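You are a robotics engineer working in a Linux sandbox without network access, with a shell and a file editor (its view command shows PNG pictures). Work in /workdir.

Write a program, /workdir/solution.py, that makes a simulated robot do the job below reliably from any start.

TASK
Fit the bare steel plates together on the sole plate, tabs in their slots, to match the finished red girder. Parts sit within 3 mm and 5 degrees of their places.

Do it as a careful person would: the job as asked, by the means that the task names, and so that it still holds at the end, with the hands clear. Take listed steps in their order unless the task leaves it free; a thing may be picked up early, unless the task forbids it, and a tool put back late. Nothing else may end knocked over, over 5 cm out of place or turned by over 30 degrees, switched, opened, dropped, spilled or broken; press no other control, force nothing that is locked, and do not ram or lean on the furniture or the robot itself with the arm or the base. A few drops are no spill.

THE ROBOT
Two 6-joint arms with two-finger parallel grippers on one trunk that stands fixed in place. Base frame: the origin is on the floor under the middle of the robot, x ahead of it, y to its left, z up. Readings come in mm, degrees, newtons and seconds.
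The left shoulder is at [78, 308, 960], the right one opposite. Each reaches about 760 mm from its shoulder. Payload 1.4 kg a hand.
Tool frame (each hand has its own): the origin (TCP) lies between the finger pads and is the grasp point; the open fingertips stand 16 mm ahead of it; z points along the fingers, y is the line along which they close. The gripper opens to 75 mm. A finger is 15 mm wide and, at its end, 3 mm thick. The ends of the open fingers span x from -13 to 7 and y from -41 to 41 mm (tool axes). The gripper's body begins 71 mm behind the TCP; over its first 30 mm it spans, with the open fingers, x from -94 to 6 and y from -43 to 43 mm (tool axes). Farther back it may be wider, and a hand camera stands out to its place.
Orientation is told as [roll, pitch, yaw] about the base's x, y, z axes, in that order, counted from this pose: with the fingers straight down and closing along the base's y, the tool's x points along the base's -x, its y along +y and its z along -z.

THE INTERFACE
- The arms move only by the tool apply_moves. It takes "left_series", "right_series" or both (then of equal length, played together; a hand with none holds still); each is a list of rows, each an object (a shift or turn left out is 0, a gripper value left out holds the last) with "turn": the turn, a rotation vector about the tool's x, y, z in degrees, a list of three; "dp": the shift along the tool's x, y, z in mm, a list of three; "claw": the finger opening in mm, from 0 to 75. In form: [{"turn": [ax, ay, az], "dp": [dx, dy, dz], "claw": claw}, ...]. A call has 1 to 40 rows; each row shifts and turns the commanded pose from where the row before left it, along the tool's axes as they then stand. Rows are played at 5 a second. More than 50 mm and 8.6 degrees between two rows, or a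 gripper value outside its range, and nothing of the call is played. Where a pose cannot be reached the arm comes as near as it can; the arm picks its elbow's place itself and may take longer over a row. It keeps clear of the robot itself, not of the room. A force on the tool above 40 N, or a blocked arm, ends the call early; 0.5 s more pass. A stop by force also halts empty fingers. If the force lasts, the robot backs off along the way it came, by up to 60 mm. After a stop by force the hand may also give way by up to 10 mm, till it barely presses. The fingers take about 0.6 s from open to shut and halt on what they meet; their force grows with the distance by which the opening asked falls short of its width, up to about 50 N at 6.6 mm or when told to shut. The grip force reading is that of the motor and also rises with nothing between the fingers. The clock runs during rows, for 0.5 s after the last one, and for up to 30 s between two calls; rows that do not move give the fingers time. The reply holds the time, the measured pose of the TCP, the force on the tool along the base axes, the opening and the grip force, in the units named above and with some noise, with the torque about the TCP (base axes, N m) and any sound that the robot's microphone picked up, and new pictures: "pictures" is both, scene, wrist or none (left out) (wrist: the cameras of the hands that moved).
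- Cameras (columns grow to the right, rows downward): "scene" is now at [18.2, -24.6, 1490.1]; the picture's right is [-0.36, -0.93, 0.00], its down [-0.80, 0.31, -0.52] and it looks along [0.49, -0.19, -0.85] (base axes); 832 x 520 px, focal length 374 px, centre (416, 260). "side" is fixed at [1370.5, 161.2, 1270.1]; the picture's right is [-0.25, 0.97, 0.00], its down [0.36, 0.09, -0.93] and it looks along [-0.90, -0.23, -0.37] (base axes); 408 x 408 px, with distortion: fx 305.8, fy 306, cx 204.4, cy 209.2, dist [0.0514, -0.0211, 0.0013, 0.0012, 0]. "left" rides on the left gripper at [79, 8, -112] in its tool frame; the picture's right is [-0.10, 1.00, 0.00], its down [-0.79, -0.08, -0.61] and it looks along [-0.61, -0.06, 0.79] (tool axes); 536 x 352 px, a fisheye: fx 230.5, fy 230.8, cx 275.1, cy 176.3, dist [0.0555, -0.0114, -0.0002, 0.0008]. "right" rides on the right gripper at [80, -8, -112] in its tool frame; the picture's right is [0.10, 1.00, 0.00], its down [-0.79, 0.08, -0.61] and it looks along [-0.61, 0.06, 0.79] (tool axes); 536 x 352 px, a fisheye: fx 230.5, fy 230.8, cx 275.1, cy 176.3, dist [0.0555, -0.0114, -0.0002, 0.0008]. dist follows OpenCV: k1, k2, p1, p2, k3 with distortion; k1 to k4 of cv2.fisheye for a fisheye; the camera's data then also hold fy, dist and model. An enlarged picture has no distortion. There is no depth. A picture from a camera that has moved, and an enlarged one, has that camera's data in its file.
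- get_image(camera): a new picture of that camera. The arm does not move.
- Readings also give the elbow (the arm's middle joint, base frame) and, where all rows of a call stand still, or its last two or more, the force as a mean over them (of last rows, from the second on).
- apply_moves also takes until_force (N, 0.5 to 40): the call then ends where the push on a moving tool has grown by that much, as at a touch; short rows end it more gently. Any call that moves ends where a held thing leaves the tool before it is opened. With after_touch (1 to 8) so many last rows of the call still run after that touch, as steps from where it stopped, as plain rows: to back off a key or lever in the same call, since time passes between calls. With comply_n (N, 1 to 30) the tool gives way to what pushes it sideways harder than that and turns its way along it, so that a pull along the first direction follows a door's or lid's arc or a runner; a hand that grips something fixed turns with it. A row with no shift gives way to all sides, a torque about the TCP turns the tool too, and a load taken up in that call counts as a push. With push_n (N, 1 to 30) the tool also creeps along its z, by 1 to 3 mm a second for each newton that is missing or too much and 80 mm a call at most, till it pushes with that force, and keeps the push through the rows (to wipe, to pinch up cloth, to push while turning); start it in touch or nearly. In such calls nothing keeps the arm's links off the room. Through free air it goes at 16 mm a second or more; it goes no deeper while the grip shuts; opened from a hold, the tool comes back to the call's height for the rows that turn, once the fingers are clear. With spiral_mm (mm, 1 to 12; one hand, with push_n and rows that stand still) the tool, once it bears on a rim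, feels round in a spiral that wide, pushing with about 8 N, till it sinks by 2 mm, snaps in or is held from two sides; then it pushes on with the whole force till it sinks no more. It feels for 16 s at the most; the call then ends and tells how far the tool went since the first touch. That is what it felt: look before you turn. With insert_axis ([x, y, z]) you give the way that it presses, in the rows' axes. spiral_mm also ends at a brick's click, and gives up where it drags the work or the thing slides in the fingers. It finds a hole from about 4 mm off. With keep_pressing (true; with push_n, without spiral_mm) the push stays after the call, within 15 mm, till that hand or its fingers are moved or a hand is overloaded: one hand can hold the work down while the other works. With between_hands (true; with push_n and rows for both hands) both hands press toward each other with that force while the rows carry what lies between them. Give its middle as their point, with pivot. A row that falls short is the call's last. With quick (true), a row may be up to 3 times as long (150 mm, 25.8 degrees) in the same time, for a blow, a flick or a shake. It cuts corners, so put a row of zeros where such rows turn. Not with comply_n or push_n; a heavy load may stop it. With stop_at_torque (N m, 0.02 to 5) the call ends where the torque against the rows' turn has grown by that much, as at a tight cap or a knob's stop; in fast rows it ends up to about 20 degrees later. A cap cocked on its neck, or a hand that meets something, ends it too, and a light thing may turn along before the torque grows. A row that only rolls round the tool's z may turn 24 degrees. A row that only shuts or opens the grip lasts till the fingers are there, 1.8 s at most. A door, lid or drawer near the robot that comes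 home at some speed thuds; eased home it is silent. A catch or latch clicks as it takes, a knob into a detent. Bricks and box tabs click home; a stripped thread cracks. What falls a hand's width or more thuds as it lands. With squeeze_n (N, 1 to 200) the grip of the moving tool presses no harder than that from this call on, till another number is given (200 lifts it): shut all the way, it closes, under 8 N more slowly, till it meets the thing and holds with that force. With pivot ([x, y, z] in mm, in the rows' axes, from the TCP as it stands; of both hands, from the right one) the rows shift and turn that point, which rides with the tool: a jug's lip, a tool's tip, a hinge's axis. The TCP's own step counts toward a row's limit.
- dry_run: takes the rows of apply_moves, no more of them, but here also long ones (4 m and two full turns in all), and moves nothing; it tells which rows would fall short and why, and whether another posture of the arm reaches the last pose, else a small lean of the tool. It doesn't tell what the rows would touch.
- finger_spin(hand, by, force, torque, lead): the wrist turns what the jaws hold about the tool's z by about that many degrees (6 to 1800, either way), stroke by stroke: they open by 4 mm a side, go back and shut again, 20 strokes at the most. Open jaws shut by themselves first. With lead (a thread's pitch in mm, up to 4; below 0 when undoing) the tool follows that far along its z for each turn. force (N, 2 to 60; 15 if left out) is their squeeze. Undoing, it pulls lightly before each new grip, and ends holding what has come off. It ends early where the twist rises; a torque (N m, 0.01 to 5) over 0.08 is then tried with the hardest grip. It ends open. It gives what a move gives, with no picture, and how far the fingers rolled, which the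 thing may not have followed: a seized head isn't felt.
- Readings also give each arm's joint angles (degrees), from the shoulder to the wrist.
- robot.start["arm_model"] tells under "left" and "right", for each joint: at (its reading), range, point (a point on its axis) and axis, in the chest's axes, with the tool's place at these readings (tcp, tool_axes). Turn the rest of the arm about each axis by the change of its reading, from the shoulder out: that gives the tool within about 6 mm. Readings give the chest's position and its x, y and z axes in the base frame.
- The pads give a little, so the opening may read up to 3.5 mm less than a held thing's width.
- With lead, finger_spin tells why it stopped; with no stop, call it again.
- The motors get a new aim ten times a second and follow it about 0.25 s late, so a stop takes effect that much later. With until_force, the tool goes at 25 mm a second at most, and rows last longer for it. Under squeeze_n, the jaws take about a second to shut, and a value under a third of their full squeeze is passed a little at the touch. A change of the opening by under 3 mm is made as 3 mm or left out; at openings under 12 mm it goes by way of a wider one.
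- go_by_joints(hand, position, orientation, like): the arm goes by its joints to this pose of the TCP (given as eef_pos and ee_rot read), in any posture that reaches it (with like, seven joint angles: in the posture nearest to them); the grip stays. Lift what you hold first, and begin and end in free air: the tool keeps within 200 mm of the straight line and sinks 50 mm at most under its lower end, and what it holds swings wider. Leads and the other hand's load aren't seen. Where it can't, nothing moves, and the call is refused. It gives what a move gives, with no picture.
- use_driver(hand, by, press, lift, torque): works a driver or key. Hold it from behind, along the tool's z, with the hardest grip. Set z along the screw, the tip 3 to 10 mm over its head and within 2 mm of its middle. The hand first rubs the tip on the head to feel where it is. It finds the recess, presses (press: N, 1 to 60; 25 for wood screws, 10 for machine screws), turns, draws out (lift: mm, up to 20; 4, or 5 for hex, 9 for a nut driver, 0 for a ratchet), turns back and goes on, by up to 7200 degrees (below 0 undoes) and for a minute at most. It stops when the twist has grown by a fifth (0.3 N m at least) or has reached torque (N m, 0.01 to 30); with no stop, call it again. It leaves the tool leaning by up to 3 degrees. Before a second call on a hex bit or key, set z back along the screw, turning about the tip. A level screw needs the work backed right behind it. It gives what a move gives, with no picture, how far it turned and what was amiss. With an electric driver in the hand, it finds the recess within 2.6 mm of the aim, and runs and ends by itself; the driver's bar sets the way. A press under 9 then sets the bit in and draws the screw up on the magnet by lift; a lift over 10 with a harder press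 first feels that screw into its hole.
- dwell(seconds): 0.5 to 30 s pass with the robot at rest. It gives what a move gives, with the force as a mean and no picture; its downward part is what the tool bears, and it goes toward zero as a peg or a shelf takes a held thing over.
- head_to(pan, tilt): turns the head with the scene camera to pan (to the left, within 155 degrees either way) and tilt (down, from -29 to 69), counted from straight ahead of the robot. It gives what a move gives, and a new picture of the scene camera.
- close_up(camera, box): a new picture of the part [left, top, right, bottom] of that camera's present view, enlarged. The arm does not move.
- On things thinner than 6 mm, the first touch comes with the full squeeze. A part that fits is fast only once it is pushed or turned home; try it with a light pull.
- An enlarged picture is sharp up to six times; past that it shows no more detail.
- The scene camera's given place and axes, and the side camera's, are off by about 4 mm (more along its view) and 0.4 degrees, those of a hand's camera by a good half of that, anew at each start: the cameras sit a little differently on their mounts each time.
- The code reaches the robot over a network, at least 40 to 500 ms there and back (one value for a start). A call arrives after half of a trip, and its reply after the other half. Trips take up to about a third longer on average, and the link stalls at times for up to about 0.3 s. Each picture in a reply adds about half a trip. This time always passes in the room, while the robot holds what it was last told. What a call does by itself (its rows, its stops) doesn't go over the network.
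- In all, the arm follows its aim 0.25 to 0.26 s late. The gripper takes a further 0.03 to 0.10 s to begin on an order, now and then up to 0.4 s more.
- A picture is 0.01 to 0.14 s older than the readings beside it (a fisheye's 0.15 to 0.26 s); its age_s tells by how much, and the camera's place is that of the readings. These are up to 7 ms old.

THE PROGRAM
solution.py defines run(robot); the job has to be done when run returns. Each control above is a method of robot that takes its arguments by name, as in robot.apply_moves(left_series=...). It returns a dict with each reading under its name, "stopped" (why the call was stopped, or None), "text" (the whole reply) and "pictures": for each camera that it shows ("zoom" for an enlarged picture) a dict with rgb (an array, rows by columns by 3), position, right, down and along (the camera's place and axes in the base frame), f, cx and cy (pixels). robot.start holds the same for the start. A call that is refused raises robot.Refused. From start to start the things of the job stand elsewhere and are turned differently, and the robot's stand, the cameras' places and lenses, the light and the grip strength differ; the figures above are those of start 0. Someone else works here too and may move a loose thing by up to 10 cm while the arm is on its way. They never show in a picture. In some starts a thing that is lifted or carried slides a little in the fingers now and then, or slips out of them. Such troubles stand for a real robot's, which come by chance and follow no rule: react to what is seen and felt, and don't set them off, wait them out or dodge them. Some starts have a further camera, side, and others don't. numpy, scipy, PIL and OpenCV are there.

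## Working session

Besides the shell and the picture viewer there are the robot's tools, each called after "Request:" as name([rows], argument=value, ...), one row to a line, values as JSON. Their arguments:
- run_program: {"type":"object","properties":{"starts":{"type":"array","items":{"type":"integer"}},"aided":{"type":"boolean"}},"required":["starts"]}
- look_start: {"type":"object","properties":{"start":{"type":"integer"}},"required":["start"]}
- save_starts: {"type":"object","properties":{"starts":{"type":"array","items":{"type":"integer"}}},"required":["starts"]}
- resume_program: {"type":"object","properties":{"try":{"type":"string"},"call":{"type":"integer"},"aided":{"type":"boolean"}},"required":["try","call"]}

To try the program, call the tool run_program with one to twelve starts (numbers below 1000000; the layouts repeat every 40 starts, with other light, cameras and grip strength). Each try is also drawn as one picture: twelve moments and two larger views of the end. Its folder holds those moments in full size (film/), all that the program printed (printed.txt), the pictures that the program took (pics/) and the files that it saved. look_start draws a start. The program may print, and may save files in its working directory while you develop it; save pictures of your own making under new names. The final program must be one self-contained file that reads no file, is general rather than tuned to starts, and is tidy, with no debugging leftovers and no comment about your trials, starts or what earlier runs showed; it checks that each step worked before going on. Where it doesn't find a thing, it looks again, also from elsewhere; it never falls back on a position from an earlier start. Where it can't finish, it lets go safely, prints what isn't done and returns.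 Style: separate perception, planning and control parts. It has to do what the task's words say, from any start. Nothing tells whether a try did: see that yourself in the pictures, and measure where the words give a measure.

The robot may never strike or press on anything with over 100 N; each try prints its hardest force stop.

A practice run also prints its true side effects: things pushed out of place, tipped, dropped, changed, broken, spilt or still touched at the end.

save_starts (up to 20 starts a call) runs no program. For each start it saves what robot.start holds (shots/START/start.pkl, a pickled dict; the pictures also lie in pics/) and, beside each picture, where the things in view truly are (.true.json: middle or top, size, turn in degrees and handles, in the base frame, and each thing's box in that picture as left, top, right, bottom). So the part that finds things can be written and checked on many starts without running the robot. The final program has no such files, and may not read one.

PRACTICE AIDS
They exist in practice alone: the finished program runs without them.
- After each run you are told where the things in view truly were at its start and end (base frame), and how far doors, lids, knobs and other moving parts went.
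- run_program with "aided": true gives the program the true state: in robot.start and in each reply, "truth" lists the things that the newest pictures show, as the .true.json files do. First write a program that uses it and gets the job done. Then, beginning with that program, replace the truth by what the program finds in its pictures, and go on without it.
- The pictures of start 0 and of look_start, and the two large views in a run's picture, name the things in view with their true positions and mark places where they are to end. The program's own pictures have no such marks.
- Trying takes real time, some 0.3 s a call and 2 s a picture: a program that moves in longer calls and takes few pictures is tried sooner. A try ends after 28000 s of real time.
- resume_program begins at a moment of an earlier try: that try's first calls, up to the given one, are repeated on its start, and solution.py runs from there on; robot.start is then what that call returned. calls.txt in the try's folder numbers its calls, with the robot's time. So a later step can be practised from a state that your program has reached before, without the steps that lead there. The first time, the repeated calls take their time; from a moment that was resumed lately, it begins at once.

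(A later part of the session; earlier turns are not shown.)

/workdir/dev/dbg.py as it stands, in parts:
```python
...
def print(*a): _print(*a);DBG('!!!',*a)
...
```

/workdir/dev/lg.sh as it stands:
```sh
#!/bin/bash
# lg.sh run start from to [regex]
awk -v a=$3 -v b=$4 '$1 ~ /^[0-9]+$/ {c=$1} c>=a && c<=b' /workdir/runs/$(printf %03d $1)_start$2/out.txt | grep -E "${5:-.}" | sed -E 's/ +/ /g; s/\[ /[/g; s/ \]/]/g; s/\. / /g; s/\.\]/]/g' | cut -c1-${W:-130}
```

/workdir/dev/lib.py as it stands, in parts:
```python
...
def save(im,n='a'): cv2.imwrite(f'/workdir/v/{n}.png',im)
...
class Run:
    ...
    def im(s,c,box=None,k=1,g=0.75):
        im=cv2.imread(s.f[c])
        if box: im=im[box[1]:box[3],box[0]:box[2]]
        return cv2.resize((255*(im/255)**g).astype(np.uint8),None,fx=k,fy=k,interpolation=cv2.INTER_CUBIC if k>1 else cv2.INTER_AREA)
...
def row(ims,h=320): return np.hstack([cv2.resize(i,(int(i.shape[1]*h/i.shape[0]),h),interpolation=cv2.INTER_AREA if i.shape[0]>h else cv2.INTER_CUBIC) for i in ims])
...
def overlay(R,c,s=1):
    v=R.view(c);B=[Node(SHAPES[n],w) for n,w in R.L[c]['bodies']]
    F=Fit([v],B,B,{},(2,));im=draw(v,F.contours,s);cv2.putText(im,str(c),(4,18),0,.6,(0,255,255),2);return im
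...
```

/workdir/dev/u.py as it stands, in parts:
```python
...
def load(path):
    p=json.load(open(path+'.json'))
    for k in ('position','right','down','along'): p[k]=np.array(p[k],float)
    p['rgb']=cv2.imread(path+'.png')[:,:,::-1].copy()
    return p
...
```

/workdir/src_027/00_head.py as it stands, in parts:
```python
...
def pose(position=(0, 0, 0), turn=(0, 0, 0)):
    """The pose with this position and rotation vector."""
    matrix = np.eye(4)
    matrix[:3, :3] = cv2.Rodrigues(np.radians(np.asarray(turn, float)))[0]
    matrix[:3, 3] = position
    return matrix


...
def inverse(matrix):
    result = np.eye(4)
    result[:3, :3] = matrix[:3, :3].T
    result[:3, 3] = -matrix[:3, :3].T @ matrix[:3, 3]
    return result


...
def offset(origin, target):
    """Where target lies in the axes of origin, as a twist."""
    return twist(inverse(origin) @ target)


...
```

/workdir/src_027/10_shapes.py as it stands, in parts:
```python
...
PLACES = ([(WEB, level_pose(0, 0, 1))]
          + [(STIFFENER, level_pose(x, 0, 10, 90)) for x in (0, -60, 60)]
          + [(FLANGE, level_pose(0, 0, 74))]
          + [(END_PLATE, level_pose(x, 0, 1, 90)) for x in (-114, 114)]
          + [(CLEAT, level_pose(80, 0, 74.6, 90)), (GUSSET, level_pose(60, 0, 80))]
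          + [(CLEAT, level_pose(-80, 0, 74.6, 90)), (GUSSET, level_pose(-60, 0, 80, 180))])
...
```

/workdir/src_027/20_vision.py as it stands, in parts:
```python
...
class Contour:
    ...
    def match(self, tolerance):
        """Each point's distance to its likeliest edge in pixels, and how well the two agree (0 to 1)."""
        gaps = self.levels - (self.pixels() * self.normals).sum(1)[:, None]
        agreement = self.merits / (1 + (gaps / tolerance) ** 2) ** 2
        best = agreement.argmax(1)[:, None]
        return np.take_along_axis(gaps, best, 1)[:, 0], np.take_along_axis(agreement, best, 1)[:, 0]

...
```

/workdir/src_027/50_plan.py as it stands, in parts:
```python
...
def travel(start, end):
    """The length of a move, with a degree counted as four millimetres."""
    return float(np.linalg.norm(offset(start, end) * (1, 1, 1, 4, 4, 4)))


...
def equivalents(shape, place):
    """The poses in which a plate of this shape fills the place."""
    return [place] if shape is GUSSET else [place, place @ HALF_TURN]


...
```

```bash
cd /workdir; grep -nE '=====|!!!|RESULT|^ck' runs/027_start48/out.txt | sed -E 's/ +/ /g' | cut -c1-110 | head -32; n=$(grep -E '^ck .* complete 6' runs/027_start48/out.txt | head -1 | cut -d' ' -f2); W=150 bash dev/lg.sh 27 48 $((n+8)) $((n+48)) | grep -v watch
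```

```text
7:!!! Looking again: the plate rack is not clearly seen.
45:===== stroke left (-85, 29.25, 0) 8 [-79.3 29.2 17.6 0. -42. 180. ] [468.1 17.6 742.5 -0. -0. 60.5]
90:ck 57 complete 1
91:===== web right [-16.5 0. 53.4 0. -20. 0. ] 6.0 sole
146:RESULT web [ 0.1 -0.1 -0. -0. -0.1 -0. ]
147:ck 90 complete 2
148:===== stiffener left [-38.5 0. 38.4 0. -20. 0. ] 6.0 sole
208:RESULT stiffener [-0.3 1. -0.2 0.4 0. 0.3]
209:ck 126 complete 3
210:===== stiffener left [-38.5 0. 38.4 0. -20. 0. ] 6.0 sole
263:RESULT stiffener [-0.1 0.7 -0.2 0.3 0. 0.2]
264:ck 160 complete 4
265:===== stiffener left [-38.5 0. 38.4 0. -20. 0. ] 6.0 sole
318:RESULT stiffener [-0.5 0.6 -0. 0.4 0.2 0.3]
337:ck 200 complete 5
338:===== flange plate right [-22.8 0. 9.8 0. -10. 0. ] 58 sole
382:RESULT flange plate [ 0.1 -0.3 0. 0. 0. -0.2]
383:ck 232 complete 6
384:===== end plate left [-51.3 0. 63.3 0. -40. 0. ] 6.0 sole
532:!!! Trouble: the end plate does not go into its slots.
533:ck 332 take_stock
560:ck 341 complete 6
561:===== end plate left [-50. -0.1 63.2 -0. -39.6 2.1] 6.0 sole
679:!!! Trouble: the end plate does not go into its slots.
680:ck 428 take_stock
707:ck 437 complete 6
708:===== end plate left [-50.3 -0. 63.1 -0.1 -39.6 2.2] 6.0 sole
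831:!!! Trouble: the end plate does not go into its slots.
832:ck 524 take_stock
859:ck 533 complete 6
860:===== end plate left [-50.7 0.1 62. -0.5 -48.6 2.5] 6.0 sole
978:!!! Trouble: the end plate does not go into its slots.
240 look [-0 -0.6 0.6 -0.1 -0.1 0] [-0.1 0.1 0 -0] 0.69 0.65 1366 882
241 l [395.2 301.9 813.5 0.6 -40.2 -0.5] err [1 -0.6 -0.4 0.5 -0.1 -0.6] F [0.7, 0.0, 0.8] w 6.0 
242 look [-0.1 -0.1 0.1 0.1 0.1 0] [-0.1 0.1 0 0] 0.67 0.63 1354 834
 grasp dev [-0.5 0.1 0.2 -0.1 0.1 -0]
243 l [395.7 301.8 842.3 0.6 -40.3 -0.4] err [0.6 -0.7 0.8 -0 -0.2 -0.1] F [0.0, -0.5, -4.1] w 6.0 
244 look [-0.7 -0.4 -0.7 -0.1 0.2 0.1] [-0 -0.2 0 0] 0.68 0.64 1386 830
245 look [-1.9 0.5 3.4 -0.3 -1.4 -0] 0.73 0.73 849 849
245 look [-1.9 0.5 3.4 -0.3 -1.4 -0] 0.73 0.73 850 850
245 look [-1.9 0.5 3.4 -0.3 -1.4 -0] 0.73 0.73 850 850
245 look [-1.9 0.6 3.4 -0.3 -1.4 -0] 0.73 0.73 850 850
245 look [-1.8 0.5 3.4 -0.3 -1.4 -0] 0.73 0.73 849 849
245 look [-1.9 0.5 3.4 -0.3 -1.4 -0] 0.73 0.73 850 850
 inhand [-0.1 0 0.6 0.3 0 -0.1] [[0.53, 0.66, 0.7]]
248 l [494.7 168.7 841.3 -0.5 -40.1 -28.5] err [0.2 -1.3 -1.5 -0.3 0.1 0.2] F [-0.2, 0.9, -3.4] w 6.0 
249 look [-0.8 0.8 -0.7 0.3 0.2 -0] [-0.1 -0 -0 0.2] 0.72 0.73 853 544
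249 look [-0.8 0.8 -0.7 0.3 0.2 -0] [-0.1 -0 -0 0.2] 0.72 0.73 851 542
249 look [-0.8 0.8 -0.7 0.3 0.2 -0] [-0.1 -0 -0 0.2] 0.72 0.73 849 542
249 look [-0.8 0.8 -0.7 0.3 0.2 -0] [-0.1 -0 -0 0.2] 0.72 0.73 852 543
249 look [-0.8 0.8 -0.7 0.3 0.2 -0] [-0.1 -0 -0 0.2] 0.72 0.73 855 546
249 look [-0.8 0.8 -0.7 0.3 0.2 -0] [-0.1 -0 -0 0.2] 0.72 0.73 853 544
 miss [0.2 29.4 34.1 0.1 0.2 0]
 inhand [0.3 -1.6 -0.6 -0.2 -0.4 -1.6] [[0.65, 0.66, 0.76]]
252 l [482.9 149.2 821.7 0.1 -39.6 -27.6] err [0 -0.6 0 0.1 0.2 -0.6] F [0.6, 0.1, -3.8] w 6.0 
253 look [-0.6 -0.2 -0.4 -0 -0 -0] [0 -0.3 -0 0.1] 0.71 0.72 854 485
254 l [480.5 144.9 814.3 0.3 -40.2 -26.7] err [0.6 -0.7 1.1 0.3 -0.4 0.2] F [-1.6, 0.7, -1.5] w 6.0 
255 look [0.1 -1.2 0.8 0.1 -0.1 -0.2] [-0 -0 -0 0] 0.68 0.69 846 471
 miss [2.2 0 8.8 0.3 -0.5 0.3]
256 l [479.9 144.3 814.8 -0.2 -40.2 -26.7] err [0.5 0 0.1 -0.2 -0.4 0.5] F [-0.1, -0.4, 0.6] w 6.0 
257 look [0.5 0 0.4 -0.1 -0.2 0.1] [-0 0 -0 -0] 0.69 0.70 850 464
 miss [1.6 -0.2 8.9 -0.2 -0.6 0.2]
258 l [479.9 144.3 815.2 0.1 -40.3 -26.8] err [0.5 0.1 0.5 0.1 -0.5 0.3] F [-0.9, -0.3, 0.6] w 6.0 
259 look [-0 -0.1 0 0 0 0] [-0 -0 -0 -0] 0.70 0.72 856 461
 miss [1.2 -0.2 8.9 0.1 -0.5 0.2]
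260 l [479.5 145 815.7 -0.3 -40.3 -26.6] err [0.2 0.7 1.1 -0.3 -0.5 0.5] F [1.7, -1.6, 1.0] w 6.0 
261 look [-0.2 0.1 -0.4 0.1 0 -0] [-0 0 -0 0] 0.68 0.69 860 467
 miss [0.3 -0.1 8.9 -0.2 -0.5 0.1]
262 l [479 145 814.9 -0.1 -40.2 -26.8] err [-0.3 0.7 0.2 -0.1 -0.5 0.2] F [-1.9, -0.3, 0.6] w 6.0 
263 look [0.1 0.3 0.3 -0.1 -0 0.1] [-0 0 -0 0] 0.68 0.70 858 461
 miss [0 -0.1 8.9 -0.2 -0.5 -0]
264 l [478.7 145.3 819.3 -0.4 -40.5 -26.4] err [-0.1 0.7 0.2 -0.1 -0.2 0.4] F [-0.3, -0.1, -4.4] w 6.0 
265 l [480.5 148.3 821.4 -0 -40 -26.5] err [-1.2 -0.3 -0.3 -0 -0.2 0.4] F [-0.8, 0.2, -3.6] w 6.0 
266 look [-1 0.3 -1 0.1 0.2 -0.1] [0 0 -0 -0] 0.70 0.71 858 479
 miss [-1.8 3.5 13.5 0 0 0.3]
 inhand [-0.3 -0.3 0.4 0.1 -0.3 -0.4] [[0.71, 0.71, 0.72]]
269 look [-0.1 -0 0 0 -0 -0] [0 0 -0 0] 0.69 0.71 859 479
270 l [482.5 150.3 821.9 -0.1 -39.7 -26.2] err [0.2 2.1 0.4 -0 -0.2 0.3] F [-0.5, 0.3, -3.6] w 6.0 
271 look [0 0.2 0.1 0 0.1 -0] [0.1 0 -0 -0] 0.70 0.71 859 497
272 l [480.2 144.5 815.1 0.5 -39.6 -27.1] err [1.2 -1.5 2 0.5 -0.2 -0.7] F [-3.5, 1.5, 0.3] w 6.0 
273 look [0.7 0 0.5 -0.1 -0.3 0.3] [-0.1 0 -0 -0] 0.70 0.71 860 461
 miss [1.3 0.6 9.4 0.3 -0.4 -0.1]
274 l [481.1 145.1 815.7 0.3 -39.6 -26.9] err [2.5 0.6 1.1 0.3 -0.1 -0.4] F [-0.6, 0.0, 0.3] w 6.0 
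275 look [0.1 -0.6 0.4 0.2 -0.1 -0.2] [-0 -0 -0 0] 0.70 0.71 882 480
 miss [1.2 0.4 9.6 0.4 -0.2 -0.4]
276 l [481 144.7 816.1 -0.1 -39.8 -26.4] err [2.6 0.2 1.5 -0 -0.3 -0] F [-0.1, -0.7, 1.2] w 6.0 
277 look [-0.3 -0.4 -0.1 -0 -0 -0] [0 0 -0 0] 0.69 0.69 856 466
 miss [1 -0 9.6 -0.1 -0.3 0]
278 l [481 144.8 816 -0.2 -39.8 -26.6] err [2.5 0.3 1.5 -0.2 -0.4 -0] F [2.3, 0.0, 2.0] w 6.0 
279 look [-0.3 -0 0 -0 0.1 0.1] [0 -0 -0 -0] 0.70 0.71 870 473
 miss [0.6 0.2 9.6 -0.2 -0.2 -0.2]
280 l [480.4 144.7 815.5 -0.1 -39.7 -26.5] err [1.9 0.2 1 -0 -0.3 0.1] F [-0.8, 0.0, 1.1] w 6.0 
```

```bash
cd /workdir; cat src/35_hand_eye.py; cat dev/ov.py
```

```text
# ---------------------------------------------------------------------------
# Perception: the hand cameras
# ---------------------------------------------------------------------------

FINGER_BOX = [185, 70, 365, 250]
LOAD_BOX = [195, 20, 355, 180]


def calibrate_mount(view, opening):
    """Shifts a hand camera on its mount until the fingertips are where it sees them."""
    fingers = [Node(fingertips(opening), parent=view.camera.parent)]
    given = view.camera.local
    search([view], fingers, [], view.camera, poses(lattice((6, 7, 7, 0, 0, 0), 1)), spread=3)
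    fit = Fit([view], fingers, [], {view.camera: (3, 3, 3, 0.05, 0.05, 0.2)}, (8, 5, 3, 2), {view.camera: given})
    return fit.support()


def mask_fingers(view, opening):
    tool, half = view.camera.parent.world, opening / 2
    for side in (1, -1):
        for corners in ([(7, -1, 16), (7, 4.5, 16), (-26, -1, 0), (7, 9.5, -12)],
                        [(-26, -1, 0), (7, 9.5, -12), (-94, -2, -50), (7, 30, -46), (7, 30, -70), (7, -2, -70)]):
            view.mask_out(apply(tool, (np.array(corners) + (0, half, 0)) * (1, side, 1)))
    view.mask_out(apply(tool, [(6, y, z) for y in (-50, 50) for z in (-62, -140)]))


def mask_other_hand(view, tool, opening):
    spheres = hand_spheres(opening)
    for part in (spheres[spheres[:, 0] < 10], spheres[spheres[:, 0] > 10]):
        box = part[:, None, :3] + (part[:, None, 3:] + 1) * np.vstack([np.eye(3), -np.eye(3)])
        view.mask_out(apply(tool, box.reshape(-1, 3)))


def locate_hand(view, bodies, doubt, support=None):
    """Moves the hand's frame, and a loose support a little, to where the hand's camera sees the bodies.

    doubt holds the standard deviations of the hand's twist. Gives whether the picture
    bears the result out; if not, the frames are left as they were.
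    """
    hand, mount = view.camera.parent, view.camera.local
    still = [body for body in bodies if not body.rides_on(hand)]
    near = [body for body in still if support is None or body.rides_on(support)]
    doubts = {hand: doubt} | ({support: (0.5, 0.5, 0.05, 1e-3, 1e-3, 0.15)} if support else {})
    expected = {node: node.local for node in doubts}
    swing = 1 + max(doubt[3:])
    turns = still, (0, 0, 0, swing, swing, swing), (1, 1, 1, 0.7, 0.7, 1.4), 2
    shifts = near, (12, 12, 12, 0, 0, 0), (1.2, 1.2, 2, 1, 1, 1), 1
    far_shifts = still, (12, 12, 12, 0, 0, 0), 2, 3
    both = still, (8, 8, 8, swing, swing, swing), (8, 8, 8, 1.5, 1.5, 3), 4
    stages = [[], [shifts], [turns], [shifts], [far_shifts], [shifts], [both, turns], [shifts]]
    fewest = 1 if max(doubt[:3]) < 3.5 else 6
    best_rating, best = GOOD_SUPPORT, expected
    for stage, searches in enumerate(stages):
        if stage >= fewest and best_rating > SURE_SUPPORT:
            break
        refining = searches == [shifts]
        restore(expected | ({hand: hand.local} if refining else {}))
        for guides, spans, steps, spread in searches:
            search([view], guides, bodies, hand, mount @ poses(lattice(spans, steps)) @ inverse(mount), spread)
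        fit = Fit([view], still, bodies, doubts, (4, 3, 2) if refining else (6, 4, 3, 2), expected)
        DBG(view.n,'  look',wrapped(desc(hand.local)-desc(expected[hand])),offset(expected[support],support.local)[[0,1,2,5]] if support else '','%.2f %.2f'%(fit.support(),fit.support(near)),int(fit.count()),int(fit.count(near)))
        ratings = [fit.support(), fit.support(near if fit.count(near) > 60 else None)]
        if min(ratings) > GOOD_SUPPORT and np.mean(ratings) > best_rating:
            best_rating, best = np.mean(ratings), {node: node.local for node in doubts}
    restore(best)
    return best is not expected


def locate_load(views, plate, bodies, margin):
    """Finds how a plate sits in the fingers, and gives the views' mean support.

    That it has slid far is believed only if it raises that support by the margin.
    """
    def fitted():
        fit = Fit(views, [plate], bodies, {plate: (2, 1, 2, 1, 2, 1)}, (5, 3, 2))
        return [fit.support(view=view) for view in views], plate.local

    def slides(span, step):
        pads = inverse(plate.local) @ pose((0, 0, 8))
        return pads @ poses(lattice((span, 0, span, 0, span, 0), step)) @ inverse(pads)

    views = [view for view in views if Fit([view], [plate], bodies, {}, (2,)).count() > 25]
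    if not views:
        return 0.0
    before = plate.local
    trials = [fitted()]
    for guides in [views] + [[view] for view in views[::-1]]:
        if min(max(trials, key=lambda trial: np.mean(trial[0]))[0]) < 0.5:
            plate.local = before
            search(guides, [plate], bodies, plate, slides(21, 1.5), spread=3)
            search(guides, [plate], bodies, plate, slides(3, 0.5))
            trials.append(fitted())
    supports, plate.local = max(trials, key=lambda trial: np.mean(trial[0]) + margin * (trial is trials[0]))
    DBG('   inhand',offset(before,plate.local),[np.round(t[0],2).tolist() for t in trials])
    return np.mean(supports)


from lib import *
R=Run(int(sys.argv[1]),int(sys.argv[2]));ims=[overlay(R,int(c),2) for c in sys.argv[4:]];n=int(sys.argv[3])
save(rows(*[row(ims[i:i+n],int(1000/n)) for i in range(0,len(ims),n)]))
```

```bash
cd /workdir; cat dev/lib.py | head -50; W=150 bash dev/lg.sh 27 48 249 345 'miss|inhand|watch' | tr -d '\n' | cut -c1-2500; cd dev; python3 ov.py 27 48 2 267 268
```

```text
import glob,pickle,json,time,sys
for _f in sorted(glob.glob('/workdir/src/[0-8]*.py')): exec(compile(open(_f).read(),_f,'exec'))
from u import load,hstack,vstack
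np.set_printoptions(precision=2,suppress=True,linewidth=200)
def rundir(n): return sorted(glob.glob(f'/workdir/runs/{int(n):03d}_*'))[0]
def getlog(n): return pickle.load(open(rundir(n)+'/log.pkl','rb'))
def pic(e): return list(e['reply']['pictures'].values())[0]
def draw(view,contours,s=2,gamma=0.75):
    im=cv2.resize((255*(np.clip(view.image[:,:,::-1],0,255)/255)**gamma*(0.7+0.3*view.usable[...,None])).astype(np.uint8),None,fx=s,fy=s,interpolation=cv2.INTER_CUBIC)
    for c in contours:
        if c.view is not view: continue
        w=c.match(1.6)[1] if c.levels is not None else np.ones(len(c.points))
        for p,a in zip(c.pixels(),w):
            x,y=np.round((p+.5)*s-.5).astype(int)
            if 0<=y<im.shape[0] and 0<=x<im.shape[1]: im[y:y+1+(s>1),x:x+1+(s>1)]=(0,255,0) if a>.4 else (0,0,255)
    return im
def save(im,n='a'): cv2.imwrite(f'/workdir/v/{n}.png',im)
def truth_nodes(T):
    S={'sole plate':SOLE,'slotted web':WEB,'stiffener':STIFFENER,'girder end plate':END_PLATE,'flange plate':FLANGE,'purlin cleat':CLEAT,'slotted gusset':GUSSET}
    N=[]
    for t in T:
        if t['name'] in S:
            x,y,_=t['centre']
            if t['name']=='slotted gusset': x=round(x/50)*50
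            N.append(Node(S[t['name']],level_pose(x,y,t['foot_top_z'][0],t['yaw'])))
    w=[n for n in N if n.shape is WEB][0].local[:2,3]
    N+=[Node(WEB_RACK,level_pose(*w,740,-90)),Node(CLEAT_RACK,level_pose(*(w+(-150,0)),740)),Node(PLATE_RACK,level_pose(*(w+(-100,590)),740)),Node(BEARER,level_pose(*(w+(-215,310)),740,-90))]
    return N
def rd(r,h): return pose(r[h+'_eef_pos'],Rotation.from_euler('xyz',r[h+'_ee_rot'],degrees=True).as_rotvec(degrees=True))@FINGERS_DOWN
def shot(s): return pickle.load(open(f'/workdir/shots/{s}/start.pkl','rb'))
def DBG(*a): pass
class Run:
    def __init__(s,n,st):
        s.d=glob.glob(f'/workdir/runs/{n:03d}_start{st}')[0];s.L=pickle.load(open(s.d+'/log.pkl','rb'))
        files=[f for f in sorted(glob.glob(s.d+'/pics/*.png'),key=lambda f:int(f.split('/')[-1].split('_')[0])) if '/000_' not in f]
        calls=[int(l.split()[0]) for l in open(s.d+'/calls.txt') if l.split()[-1] in ('get_image','close_up','head_to')]
        if len(files)!=len(calls): print('mismatch',len(files),len(calls))
        s.f=dict(zip(calls,files))
    def im(s,c,box=None,k=1,g=0.75):
        im=cv2.imread(s.f[c])
        if box: im=im[box[1]:box[3],box[0]:box[2]]
        return cv2.resize((255*(im/255)**g).astype(np.uint8),None,fx=k,fy=k,interpolation=cv2.INTER_CUBIC if k>1 else cv2.INTER_AREA)
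    def view(s,c):
        p=json.load(open(s.f[c][:-4]+'.json'));p['rgb']=cv2.imread(s.f[c])[:,:,::-1]
        e=s.L[c];w=e.get('world',e['hand']@e['cam'])
        return View(p,Node(local=e['cam'],parent=Node(local=w@inverse(e['cam']))))
def row(ims,h=320): return np.hstack([cv2.resize(i,(int(i.shape[1]*h/i.shape[0]),h),interpolation=cv2.INTER_AREA if i.shape[0]>h else cv2.INTER_CUBIC) for i in ims])
def rows(*rs):
    w=max(r.shape[1] for r in rs);return np.vstack([np.pad(r,((0,0),(0,w-r.shape[1]),(0,0))) for r in rs])
SHAPES={s.name:s for s in (SOLE,FLANGE,WEB,STIFFENER,END_PLATE,CLEAT,GUSSET,PLATE_RACK,CLEAT_RACK,WEB_RACK,BEARER,SAMPLE)}
 miss [0.2 29.4 34.1 0.1 0.2 0]250 watch [393, 139, 446, 206] [-1.3 0.9 -0.4 0.2 -0.1 -0.2] 0.67 983 inhand [0.3 -1.6 -0.6 -0.2 -0.4 -1.6] [[0.65, 0.66, 0.76]] miss [2.2 0 8.8 0.3 -0.5 0.3] miss [1.6 -0.2 8.9 -0.2 -0.6 0.2] miss [1.2 -0.2 8.9 0.1 -0.5 0.2] miss [0.3 -0.1 8.9 -0.2 -0.5 0.1] miss [0 -0.1 8.9 -0.2 -0.5 -0] miss [-1.8 3.5 13.5 0 0 0.3]267 watch [394, 139, 445, 198] [-0.1 -1.5 -0.4 -0.1 -0 -0.1] 0.64 1084 inhand [-0.3 -0.3 0.4 0.1 -0.3 -0.4] [[0.71, 0.71, 0.72]] miss [1.3 0.6 9.4 0.3 -0.4 -0.1] miss [1.2 0.4 9.6 0.4 -0.2 -0.4] miss [1 -0 9.6 -0.1 -0.3 0] miss [0.6 0.2 9.6 -0.2 -0.2 -0.2] miss [0.6 -0 9.5 -0.1 -0.3 -0.1] miss [0.6 5.8 14.7 0.2 -0.2 -0]285 watch [394, 139, 444, 199] [-0.1 0.6 0.5 0 -0 0] 0.64 1127 inhand [0.2 0 -0.1 0 -0.1 -0] [[0.73, 0.69, 0.71]] miss [0 -0 9.5 0.2 -0.2 0] miss [-0.5 0.4 9.6 -0.1 -0.2 0.2] miss [-0.1 -2.3 9 0 0 -0.5] miss [-0.8 -1.6 8.2 0.6 0.1 -1.2] miss [-0.7 -1.5 8.4 0.6 0.1 -0.8] miss [-4.3 6.4 11.2 0.2 0.8 0.1]301 watch [394, 139, 446, 198] [-0.3 0.3 0.3 0 -0 -0] 0.65 1095 inhand [-0.4 -0 0 -0 0.1 -0] [[0.72, 0.69, 0.72]] miss [0.4 -1.5 9.5 0.3 -0.5 -0.2] miss [-0 2 9.5 0.4 -0.5 0.2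] miss [-0.3 -2.2 9.2 -0.3 -0.2 -0.7] miss [-0.6 -1.7 9 0.4 -0.3 -0.7] miss [-0.6 -1.7 9 0.4 -0.4 -0.6] miss [-1.6 5.2 13.8 0.3 0.3 -0.1]319 watch [394, 139, 445, 199] [0.5 -0.7 -0.8 -0 -0 0] 0.63 1075 inhand [0 -0 -0.1 -0 0 0] [[0.72, 0.69, 0.71]] miss [-0.1 -0.6 9.6 -0.2 -0.3 -0.1] miss [-0.5 3 9.6 0.1 -0.2 0.4] miss [-1.5 -2 9.5 -0.5 -0.1 -0.6] miss [-1 -1.4 9.2 -0 -0.2 -0.8] miss [-0.1 11.8 9.2 0.9 -0.6 2]340 watch [64, 135, 185, 211] [-0.7 -0.5 2 0.1 -0 0] 0.81 915341 watch [375, 109, 444, 203] [0.2 2.1 0.5 0 0.1 0.2] 0.71 921 miss [-2.5 24.6 33.3 -0.1 0.6 -0.4]344 watch [394, 139, 446, 205] [-0.2 -0 0.1 0 -0 -0] 0.70 1036 inhand [0.3 -0 -0.2 -0 0.4 0] [[0.69, 0.8, 0.75]]
```

View /workdir/v/a.png

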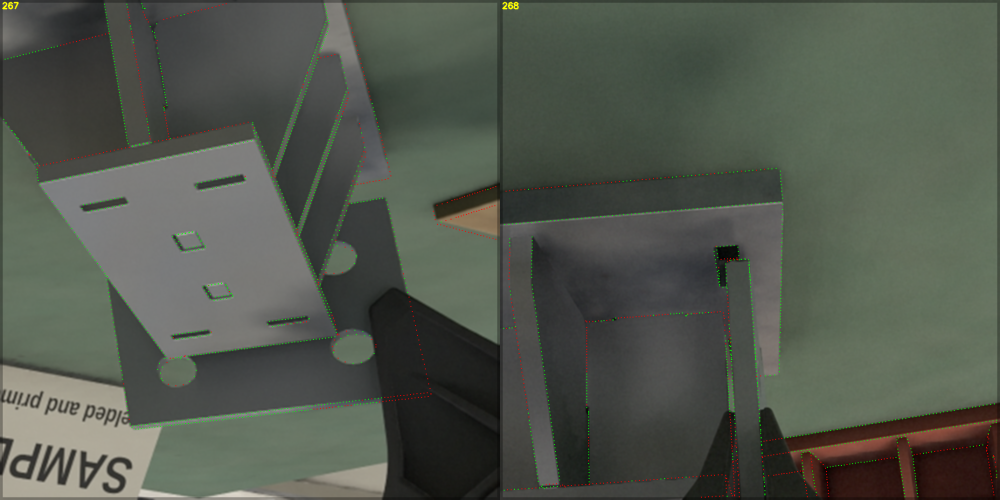

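```bash
cd /workdir/dev; sed -n 51,80p lib.py; python3 - <<'E'
from lib import *
R=Run(27,48);out=[]
for c in (247,251,268):
    o=overlay(R,c,2);im=R.im(c);print(im.shape,o.shape);h,w=im.shape[:2]
    b=[int(w*.36),int(h*.42),int(w*.62),int(h*.98)]
    out+=[R.im(c,b,3,0.6),o[2*b[1]:2*b[3],2*b[0]:2*b[2]]]
save(row(out,520))
E
```

```text
def scene_at(R,c,st):
    B=[Node(SHAPES[n],w) for n,w in R.L[c]['bodies']]
    sc=Scene(np.array([(170,-750,740),(950,-750,740),(950,750,740),(170,750,740.)]),B[0],B[1:6],B[6:])
    cal={}
    for h in ('left','right'):
        cal[h]=Calibration(Kinematics(shot(st%40),h));cal[h].state=[e for k,e in sorted(R.L.items()) if k<=c and e['tag']=='move' and e['hand']==h][-1]['state']
    return sc,cal
def overlay(R,c,s=1):
    v=R.view(c);B=[Node(SHAPES[n],w) for n,w in R.L[c]['bodies']]
    F=Fit([v],B,B,{},(2,));im=draw(v,F.contours,s);cv2.putText(im,str(c),(4,18),0,.6,(0,255,255),2);return im
def desc(T): return np.r_[T[:3,3],Rotation.from_matrix((T@FINGERS_DOWN)[:3,:3]).as_euler('xyz',degrees=True)]
View.n=0
(536, 536, 3) (1072, 1072, 3)
(536, 536, 3) (1072, 1072, 3)
(536, 536, 3) (1072, 1072, 3)
```

View /workdir/v/a.png

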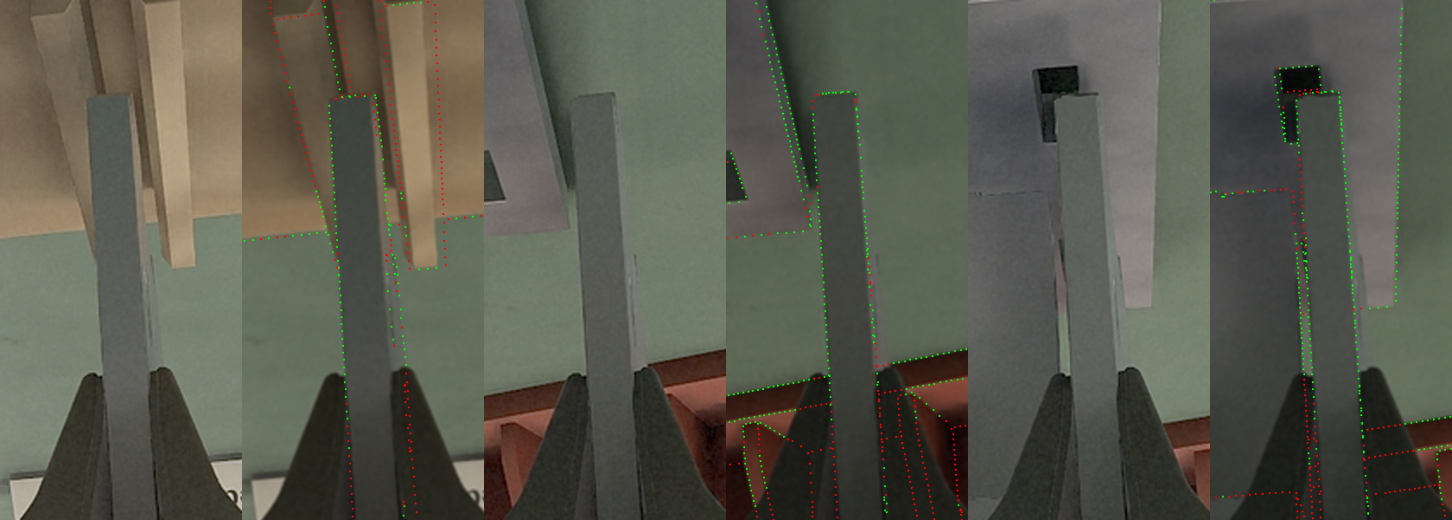

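```bash
cd /workdir/dev; cat > inh.py <<'E'
from lib import *
import re,collections
rowsd=collections.defaultdict(list)
def snap(local):
    # plate pose in tool frame -> plate's middle plane is the tool's y=0 plane
    n=local[:3,1];t=np.array([0,np.sign(n[1]),0.]);R=pose(turn=np.degrees(np.cross(n,t)))
    c=pose((0,0,8));L=c@R@inverse(c)@local;L[1,3]=0;return L
for n in sys.argv[1:]:
  for d in sorted(glob.glob(f'/workdir/runs/{int(n):03d}_start*')):
    L=pickle.load(open(d+'/log.pkl','rb'));cur=None;last=None;look=None
    for l in open(d+'/out.txt'):
        m=re.match(r'===== (web|stiffener|end plate|cleat|gusset) (left|right) .* 6.0 sole',l)
        if l.startswith('====='): cur=m.groups() if m else None
        m=re.match(r'(\d+) +look',l)
        if m: look=int(m[1])
        if ' miss ' in l: last=look
        if l.startswith('RESULT') and cur:
            e=L[last];hand=e['world']@inverse(e['cam']);sole=e['bodies'][0][1]
            P=min([w for nm,w in e['bodies'] if nm==cur[0]],key=lambda w:abs((inverse(hand)@w)[1,3])+np.linalg.norm((inverse(hand)@w)[:3,3])/5)
            pl=min([sole@v for s,p in PLACES if s.name==cur[0] for v in equivalents(s,p)],key=lambda v:travel(v,P))
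            if travel(pl,P)>30: continue
            loc=inverse(hand)@P;S=hand@snap(loc);sg=np.sign(loc[1,1])
            a,b=offset(pl,P),offset(pl,S)
            rowsd[cur].append(np.r_[a[1]*sg,a[3]*sg,a[5],b[1]*sg,b[3]*sg,b[5],a[0]*sg])
for k,v in sorted(rowsd.items()):
    v=np.array(v);print(k,len(v),'\n  mean',v.mean(0),'\n  sd  ',v.std(0),'\n  max ',abs(v).max(0))
E
python3 inh.py 17 19 23 27
```

```text
('cleat', 'right') 72 
  mean [-0.45 -0.12 -0.05 -0.29 -0.22  0.23 -0.41] 
  sd   [0.39 0.26 0.24 0.35 0.35 0.35 0.44] 
  max  [1.42 0.83 0.81 1.12 0.93 0.98 2.15]
('end plate', 'left') 54 
  mean [ 0.3  -0.07 -0.01  0.18  0.02 -0.2   0.39] 
  sd   [0.29 0.37 0.33 0.26 0.32 0.28 1.11] 
  max  [0.87 0.89 1.62 0.59 0.75 0.83 4.96]
('end plate', 'right') 12 
  mean [ 0.02 -0.16  0.09  0.03 -0.08  0.01  0.08] 
  sd   [0.2  0.26 0.18 0.2  0.28 0.33 0.24] 
  max  [0.37 0.62 0.35 0.37 0.54 0.65 0.59]
('gusset', 'left') 2 
  mean [-0.27  0.13 -0.18 -0.35 -0.05  0.31 -0.18] 
  sd   [0.07 0.79 0.12 0.09 0.39 0.02 0.43] 
  max  [0.35 0.92 0.31 0.44 0.44 0.33 0.6 ]
('gusset', 'right') 63 
  mean [ 0.22 -0.19 -0.18  0.17 -0.06 -0.27  0.01] 
  sd   [0.69 0.52 0.45 0.63 0.51 0.52 2.46] 
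  max  [ 1.55  1.69  1.31  1.77  1.46  2.49 12.53]
('stiffener', 'left') 94 
  mean [ 0.21 -0.05 -0.03  0.09  0.01 -0.22 -0.1 ] 
  sd   [0.37 0.26 0.22 0.36 0.3  0.31 1.13] 
  max  [1.19 0.77 0.93 0.94 0.91 0.93 8.75]
('stiffener', 'right') 20 
  mean [-0.27 -0.14  0.04 -0.09 -0.07  0.2   0.02] 
  sd   [0.31 0.35 0.2  0.28 0.38 0.32 1.51] 
  max  [0.8  0.77 0.43 0.77 0.71 0.72 6.38]
('web', 'right') 17 
  mean [0.28 0.06 0.09 0.27 0.14 0.02 0.5 ] 
  sd   [0.23 0.16 0.11 0.19 0.15 0.18 0.86] 
  max  [0.78 0.39 0.35 0.56 0.39 0.41 3.07]
```

```bash
cd /workdir; sed -n '/^class Contour/,$p' src/20_vision.py
```

```text
class Contour:
    """The edge points of one body that a view should show, and the picture's edges near them."""

    def __init__(self, view, body, blockers, spacing=4.0):
        self.view, self.body = view, body
        shape = body.shape
        relative = inverse(view.camera.world) @ body.world
        facing = np.einsum("nfk,nk->nf", shape.normals, inverse(relative)[:3, 3] - shape.points) > 0
        index = np.flatnonzero(facing.any(1))
        pixels = view.pixels(apply(relative, shape.points[index]))
        along = view.pixels(apply(relative, shape.points[index] + shape.tangents[index])) - pixels
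        stride = 2 ** np.clip(np.round(np.log2(spacing / (np.linalg.norm(along, axis=1) + 1e-6))), 0, 8)
        keep = view.shows(pixels) & (shape.order[index] % stride == 0) & (stride <= 8 * spacing)
        index, pixels, along = index[keep], pixels[keep], unit(along[keep])
        normals = np.c_[-along[:, 1], along[:, 0]]
        beyond = view.pixels(apply(relative, shape.points[index, None] + shape.spans[index])) - pixels[:, None]
        sliver = (facing[index] & (np.abs(np.einsum("nfk,nk->nf", beyond, normals)) < 2.0)).any(1)
        keep = ~(sliver & facing[index].all(1))
        keep[keep] = ~blockers.hide(view.camera.world[:3, 3], apply(body.world, shape.points[index[keep]]))
        self.points, self.normals = shape.points[index[keep]], normals[keep]
        self.trust = np.where(sliver[keep], 0.4, 1.0)
        self.levels = self.merits = None

    def pixels(self):
        return self.view.project(apply(self.body.world, self.points))

    def find_edges(self, reach):
        """Notes the clearest edges of the picture within reach pixels across each point."""
        steps = np.arange(-reach - 1.5, reach + 1.75, 0.5)
        pixels = self.pixels()
        line = pixels[:, None] + steps[:, None] * self.normals[:, None]
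        aside = self.normals[:, None, ::-1] * (1.3, -1.3)
        profile = sum(self.view.colours(line + side * aside) for side in (-1, 0, 1)) / 3
        slope = np.sqrt(((profile[:, 3:] - profile[:, :-3]) ** 2).mean(2)) / 1.5
        before, here, after = slope[:, :-2], slope[:, 1:-1], slope[:, 2:]
        peaks = np.where((here > before) & (here >= after) & (here > 1.8), here, 0)
        shift = (steps[1:-4] + 0.75) + 0.25 * (after - before) / np.maximum(2 * here - before - after, 1e-3)
        best = np.argsort(-peaks, axis=1)[:, :4]
        strength = np.take_along_axis(peaks, best, 1)
        self.levels = (pixels * self.normals).sum(1)[:, None] + np.take_along_axis(shift * (peaks > 0), best, 1)
        self.merits = strength ** 2 / (strength ** 2 + 12.0)

    def match(self, tolerance):
        """Each point's distance to its likeliest edge in pixels, and how well the two agree (0 to 1)."""
        gaps = self.levels - (self.pixels() * self.normals).sum(1)[:, None]
        agreement = self.merits / (1 + (gaps / tolerance) ** 2) ** 2
        best = agreement.argmax(1)[:, None]
        return np.take_along_axis(gaps, best, 1)[:, 0], np.take_along_axis(agreement, best, 1)[:, 0]

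    def jacobian(self, nodes):
        """How each point moves across its edge as each of the nodes shifts and turns."""
        points = apply(self.body.world, self.points)
        nudged = self.view.project(points[:, None] + 0.01 * np.eye(3)) - self.view.project(points)[:, None]
        slope = np.einsum("nak,nk->na", nudged, self.normals) / 0.01
        columns = []
        for node in nodes:
            sign = int(self.body.rides_on(node)) - int(self.view.camera.rides_on(node))
            local = sign * slope @ node.world[:3, :3]
            columns += [local, np.radians(np.cross(apply(inverse(node.world), points), local))]
        return np.hstack(columns)


def contours_of(views, bodies, blockers, spacing=4.0):
    blockers = Blockers(blockers)
    found = [Contour(view, body, blockers, spacing) for view in views for body in bodies]
    return [contour for contour in found if len(contour.points)]


def search(views, bodies, blockers, node, moves, spread=2):
    """Tries the moves (poses) on a frame, and makes the one that lays the bodies' edges best on the pictures'."""
    scores = np.zeros(len(moves))
    for view in views:
        contours = contours_of([view], bodies, blockers, spacing=6)
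        if not contours:
            continue
        points = np.vstack([apply(inverse(node.world) @ contour.body.world, contour.points) for contour in contours])
        bins = direction_bins(np.vstack([contour.normals for contour in contours]))
        stride = len(points) // 400 + 1
        points, bins = points[::stride].astype(np.float32), bins[::stride]
        seen_moves = np.linalg.inv(moves) if view.camera.rides_on(node) else moves
        into = (inverse(view.camera.world) @ node.world @ seen_moves).astype(np.float32)
        maps = edge_maps(view.image, spread)
        maps[:, view.usable == 0] = maps.mean()
        for batch in np.array_split(np.arange(len(moves)), len(moves) // 500 + 1):
            pixels = view.pixels(points @ np.swapaxes(into[batch, :3, :3], 1, 2) + into[batch, None, :3, 3])
            cells = np.clip(np.round(pixels), 0, view.size - 1).astype(int)
            scores[batch] += stride * maps[bins, cells[..., 1], cells[..., 0]].sum(1)
    if scores.any():
        node.local = node.local @ moves[scores.argmax()]


class Fit:
    """Moves frames until the bodies' edges lie on those of the pictures.

    doubts maps each frame that may move to the standard deviations of its six
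    coordinates; they count from expected, or else from where the frame is now.
    """

    def __init__(self, views, bodies, blockers, doubts, reaches=(8, 4, 2), expected=None):
        self.nodes = list(doubts)
        self.expected = [(expected or {}).get(node, node.local) for node in self.nodes]
        self.stiffness = np.array([doubts[node] for node in self.nodes], float).ravel() ** -2
        self.information = np.diag(self.stiffness)
        for stage, reach in enumerate(reaches):
            if stage in (0, len(reaches) - 1):
                self.contours = contours_of(views, bodies, blockers)
            for contour in self.contours:
                contour.find_edges(reach + 1)
            if self.nodes and self.contours:
                jacobian = np.vstack([contour.jacobian(self.nodes) for contour in self.contours])
                for share in (0.9, 0.8, 0.7, 0.6, 0.5):
                    self.improve(jacobian, reach * share)

    def improve(self, jacobian, tolerance):
        gaps, weights = np.hstack([contour.match(tolerance) for contour in self.contours])
        weights = weights * np.hstack([contour.trust for contour in self.contours]) / tolerance ** 2
        strain = np.hstack([offset(node.local, start) for node, start in zip(self.nodes, self.expected)])
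        self.information = jacobian.T @ (jacobian * weights[:, None]) + np.diag(self.stiffness)
        step = np.linalg.solve(self.information, jacobian.T @ (weights * gaps) + self.stiffness * strain)
        for node, move in zip(self.nodes, step.reshape(-1, 6)):
            node.local = node.local @ pose(move[:3], move[3:])

    def chosen(self, bodies, view):
        return [contour for contour in self.contours
                if (bodies is None or contour.body in bodies) and view in (None, contour.view)]

    def count(self, bodies=None, view=None):
        return sum(float(contour.trust.sum()) for contour in self.chosen(bodies, view))

    def support(self, bodies=None, view=None):
        """The share of the edge points, of some bodies or in one view if named, that lie on an edge."""
        hits = sum(float((contour.match(1.6)[1] * contour.trust).sum()) for contour in self.chosen(bodies, view))
        return hits / (self.count(bodies, view) + 3.0)


def refit(views, plate, bodies, shift, turn):
    """Fits a plate anew, searching by so many millimetres and degrees if that fits clearly better.

    Gives the support, or None if too little of the plate shows.
    """
    def fitted():
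        fit = Fit(views, [plate], bodies, {plate: (1, 1, 0.7, 2, 1, 2)}, (4, 3, 2))
        return fit.support(), plate.local

    if Fit(views, [plate], bodies, {}, (2,)).count() < 60:
        return None
    trials = [fitted()]
    turns = poses(lattice((0, 0, 0, turn, turn / 2, turn), turn / 8))
    shifts = poses(lattice((shift, shift, shift, 0, 0, 0), shift / 6))
    for order in ((turns, shifts), (shifts, turns)):
        plate.local = trials[0][1]
        for moves in order:
            search(views, [plate], bodies, plate, moves)
        trials.append(fitted())
    support, plate.local = max(trials, key=lambda trial: trial[0] + 0.07 * (trial is trials[0]))
    DBG('   refit',plate.shape.name,offset(trials[0][1],plate.local),*['%.2f'%t[0] for t in trials])
    return support
```

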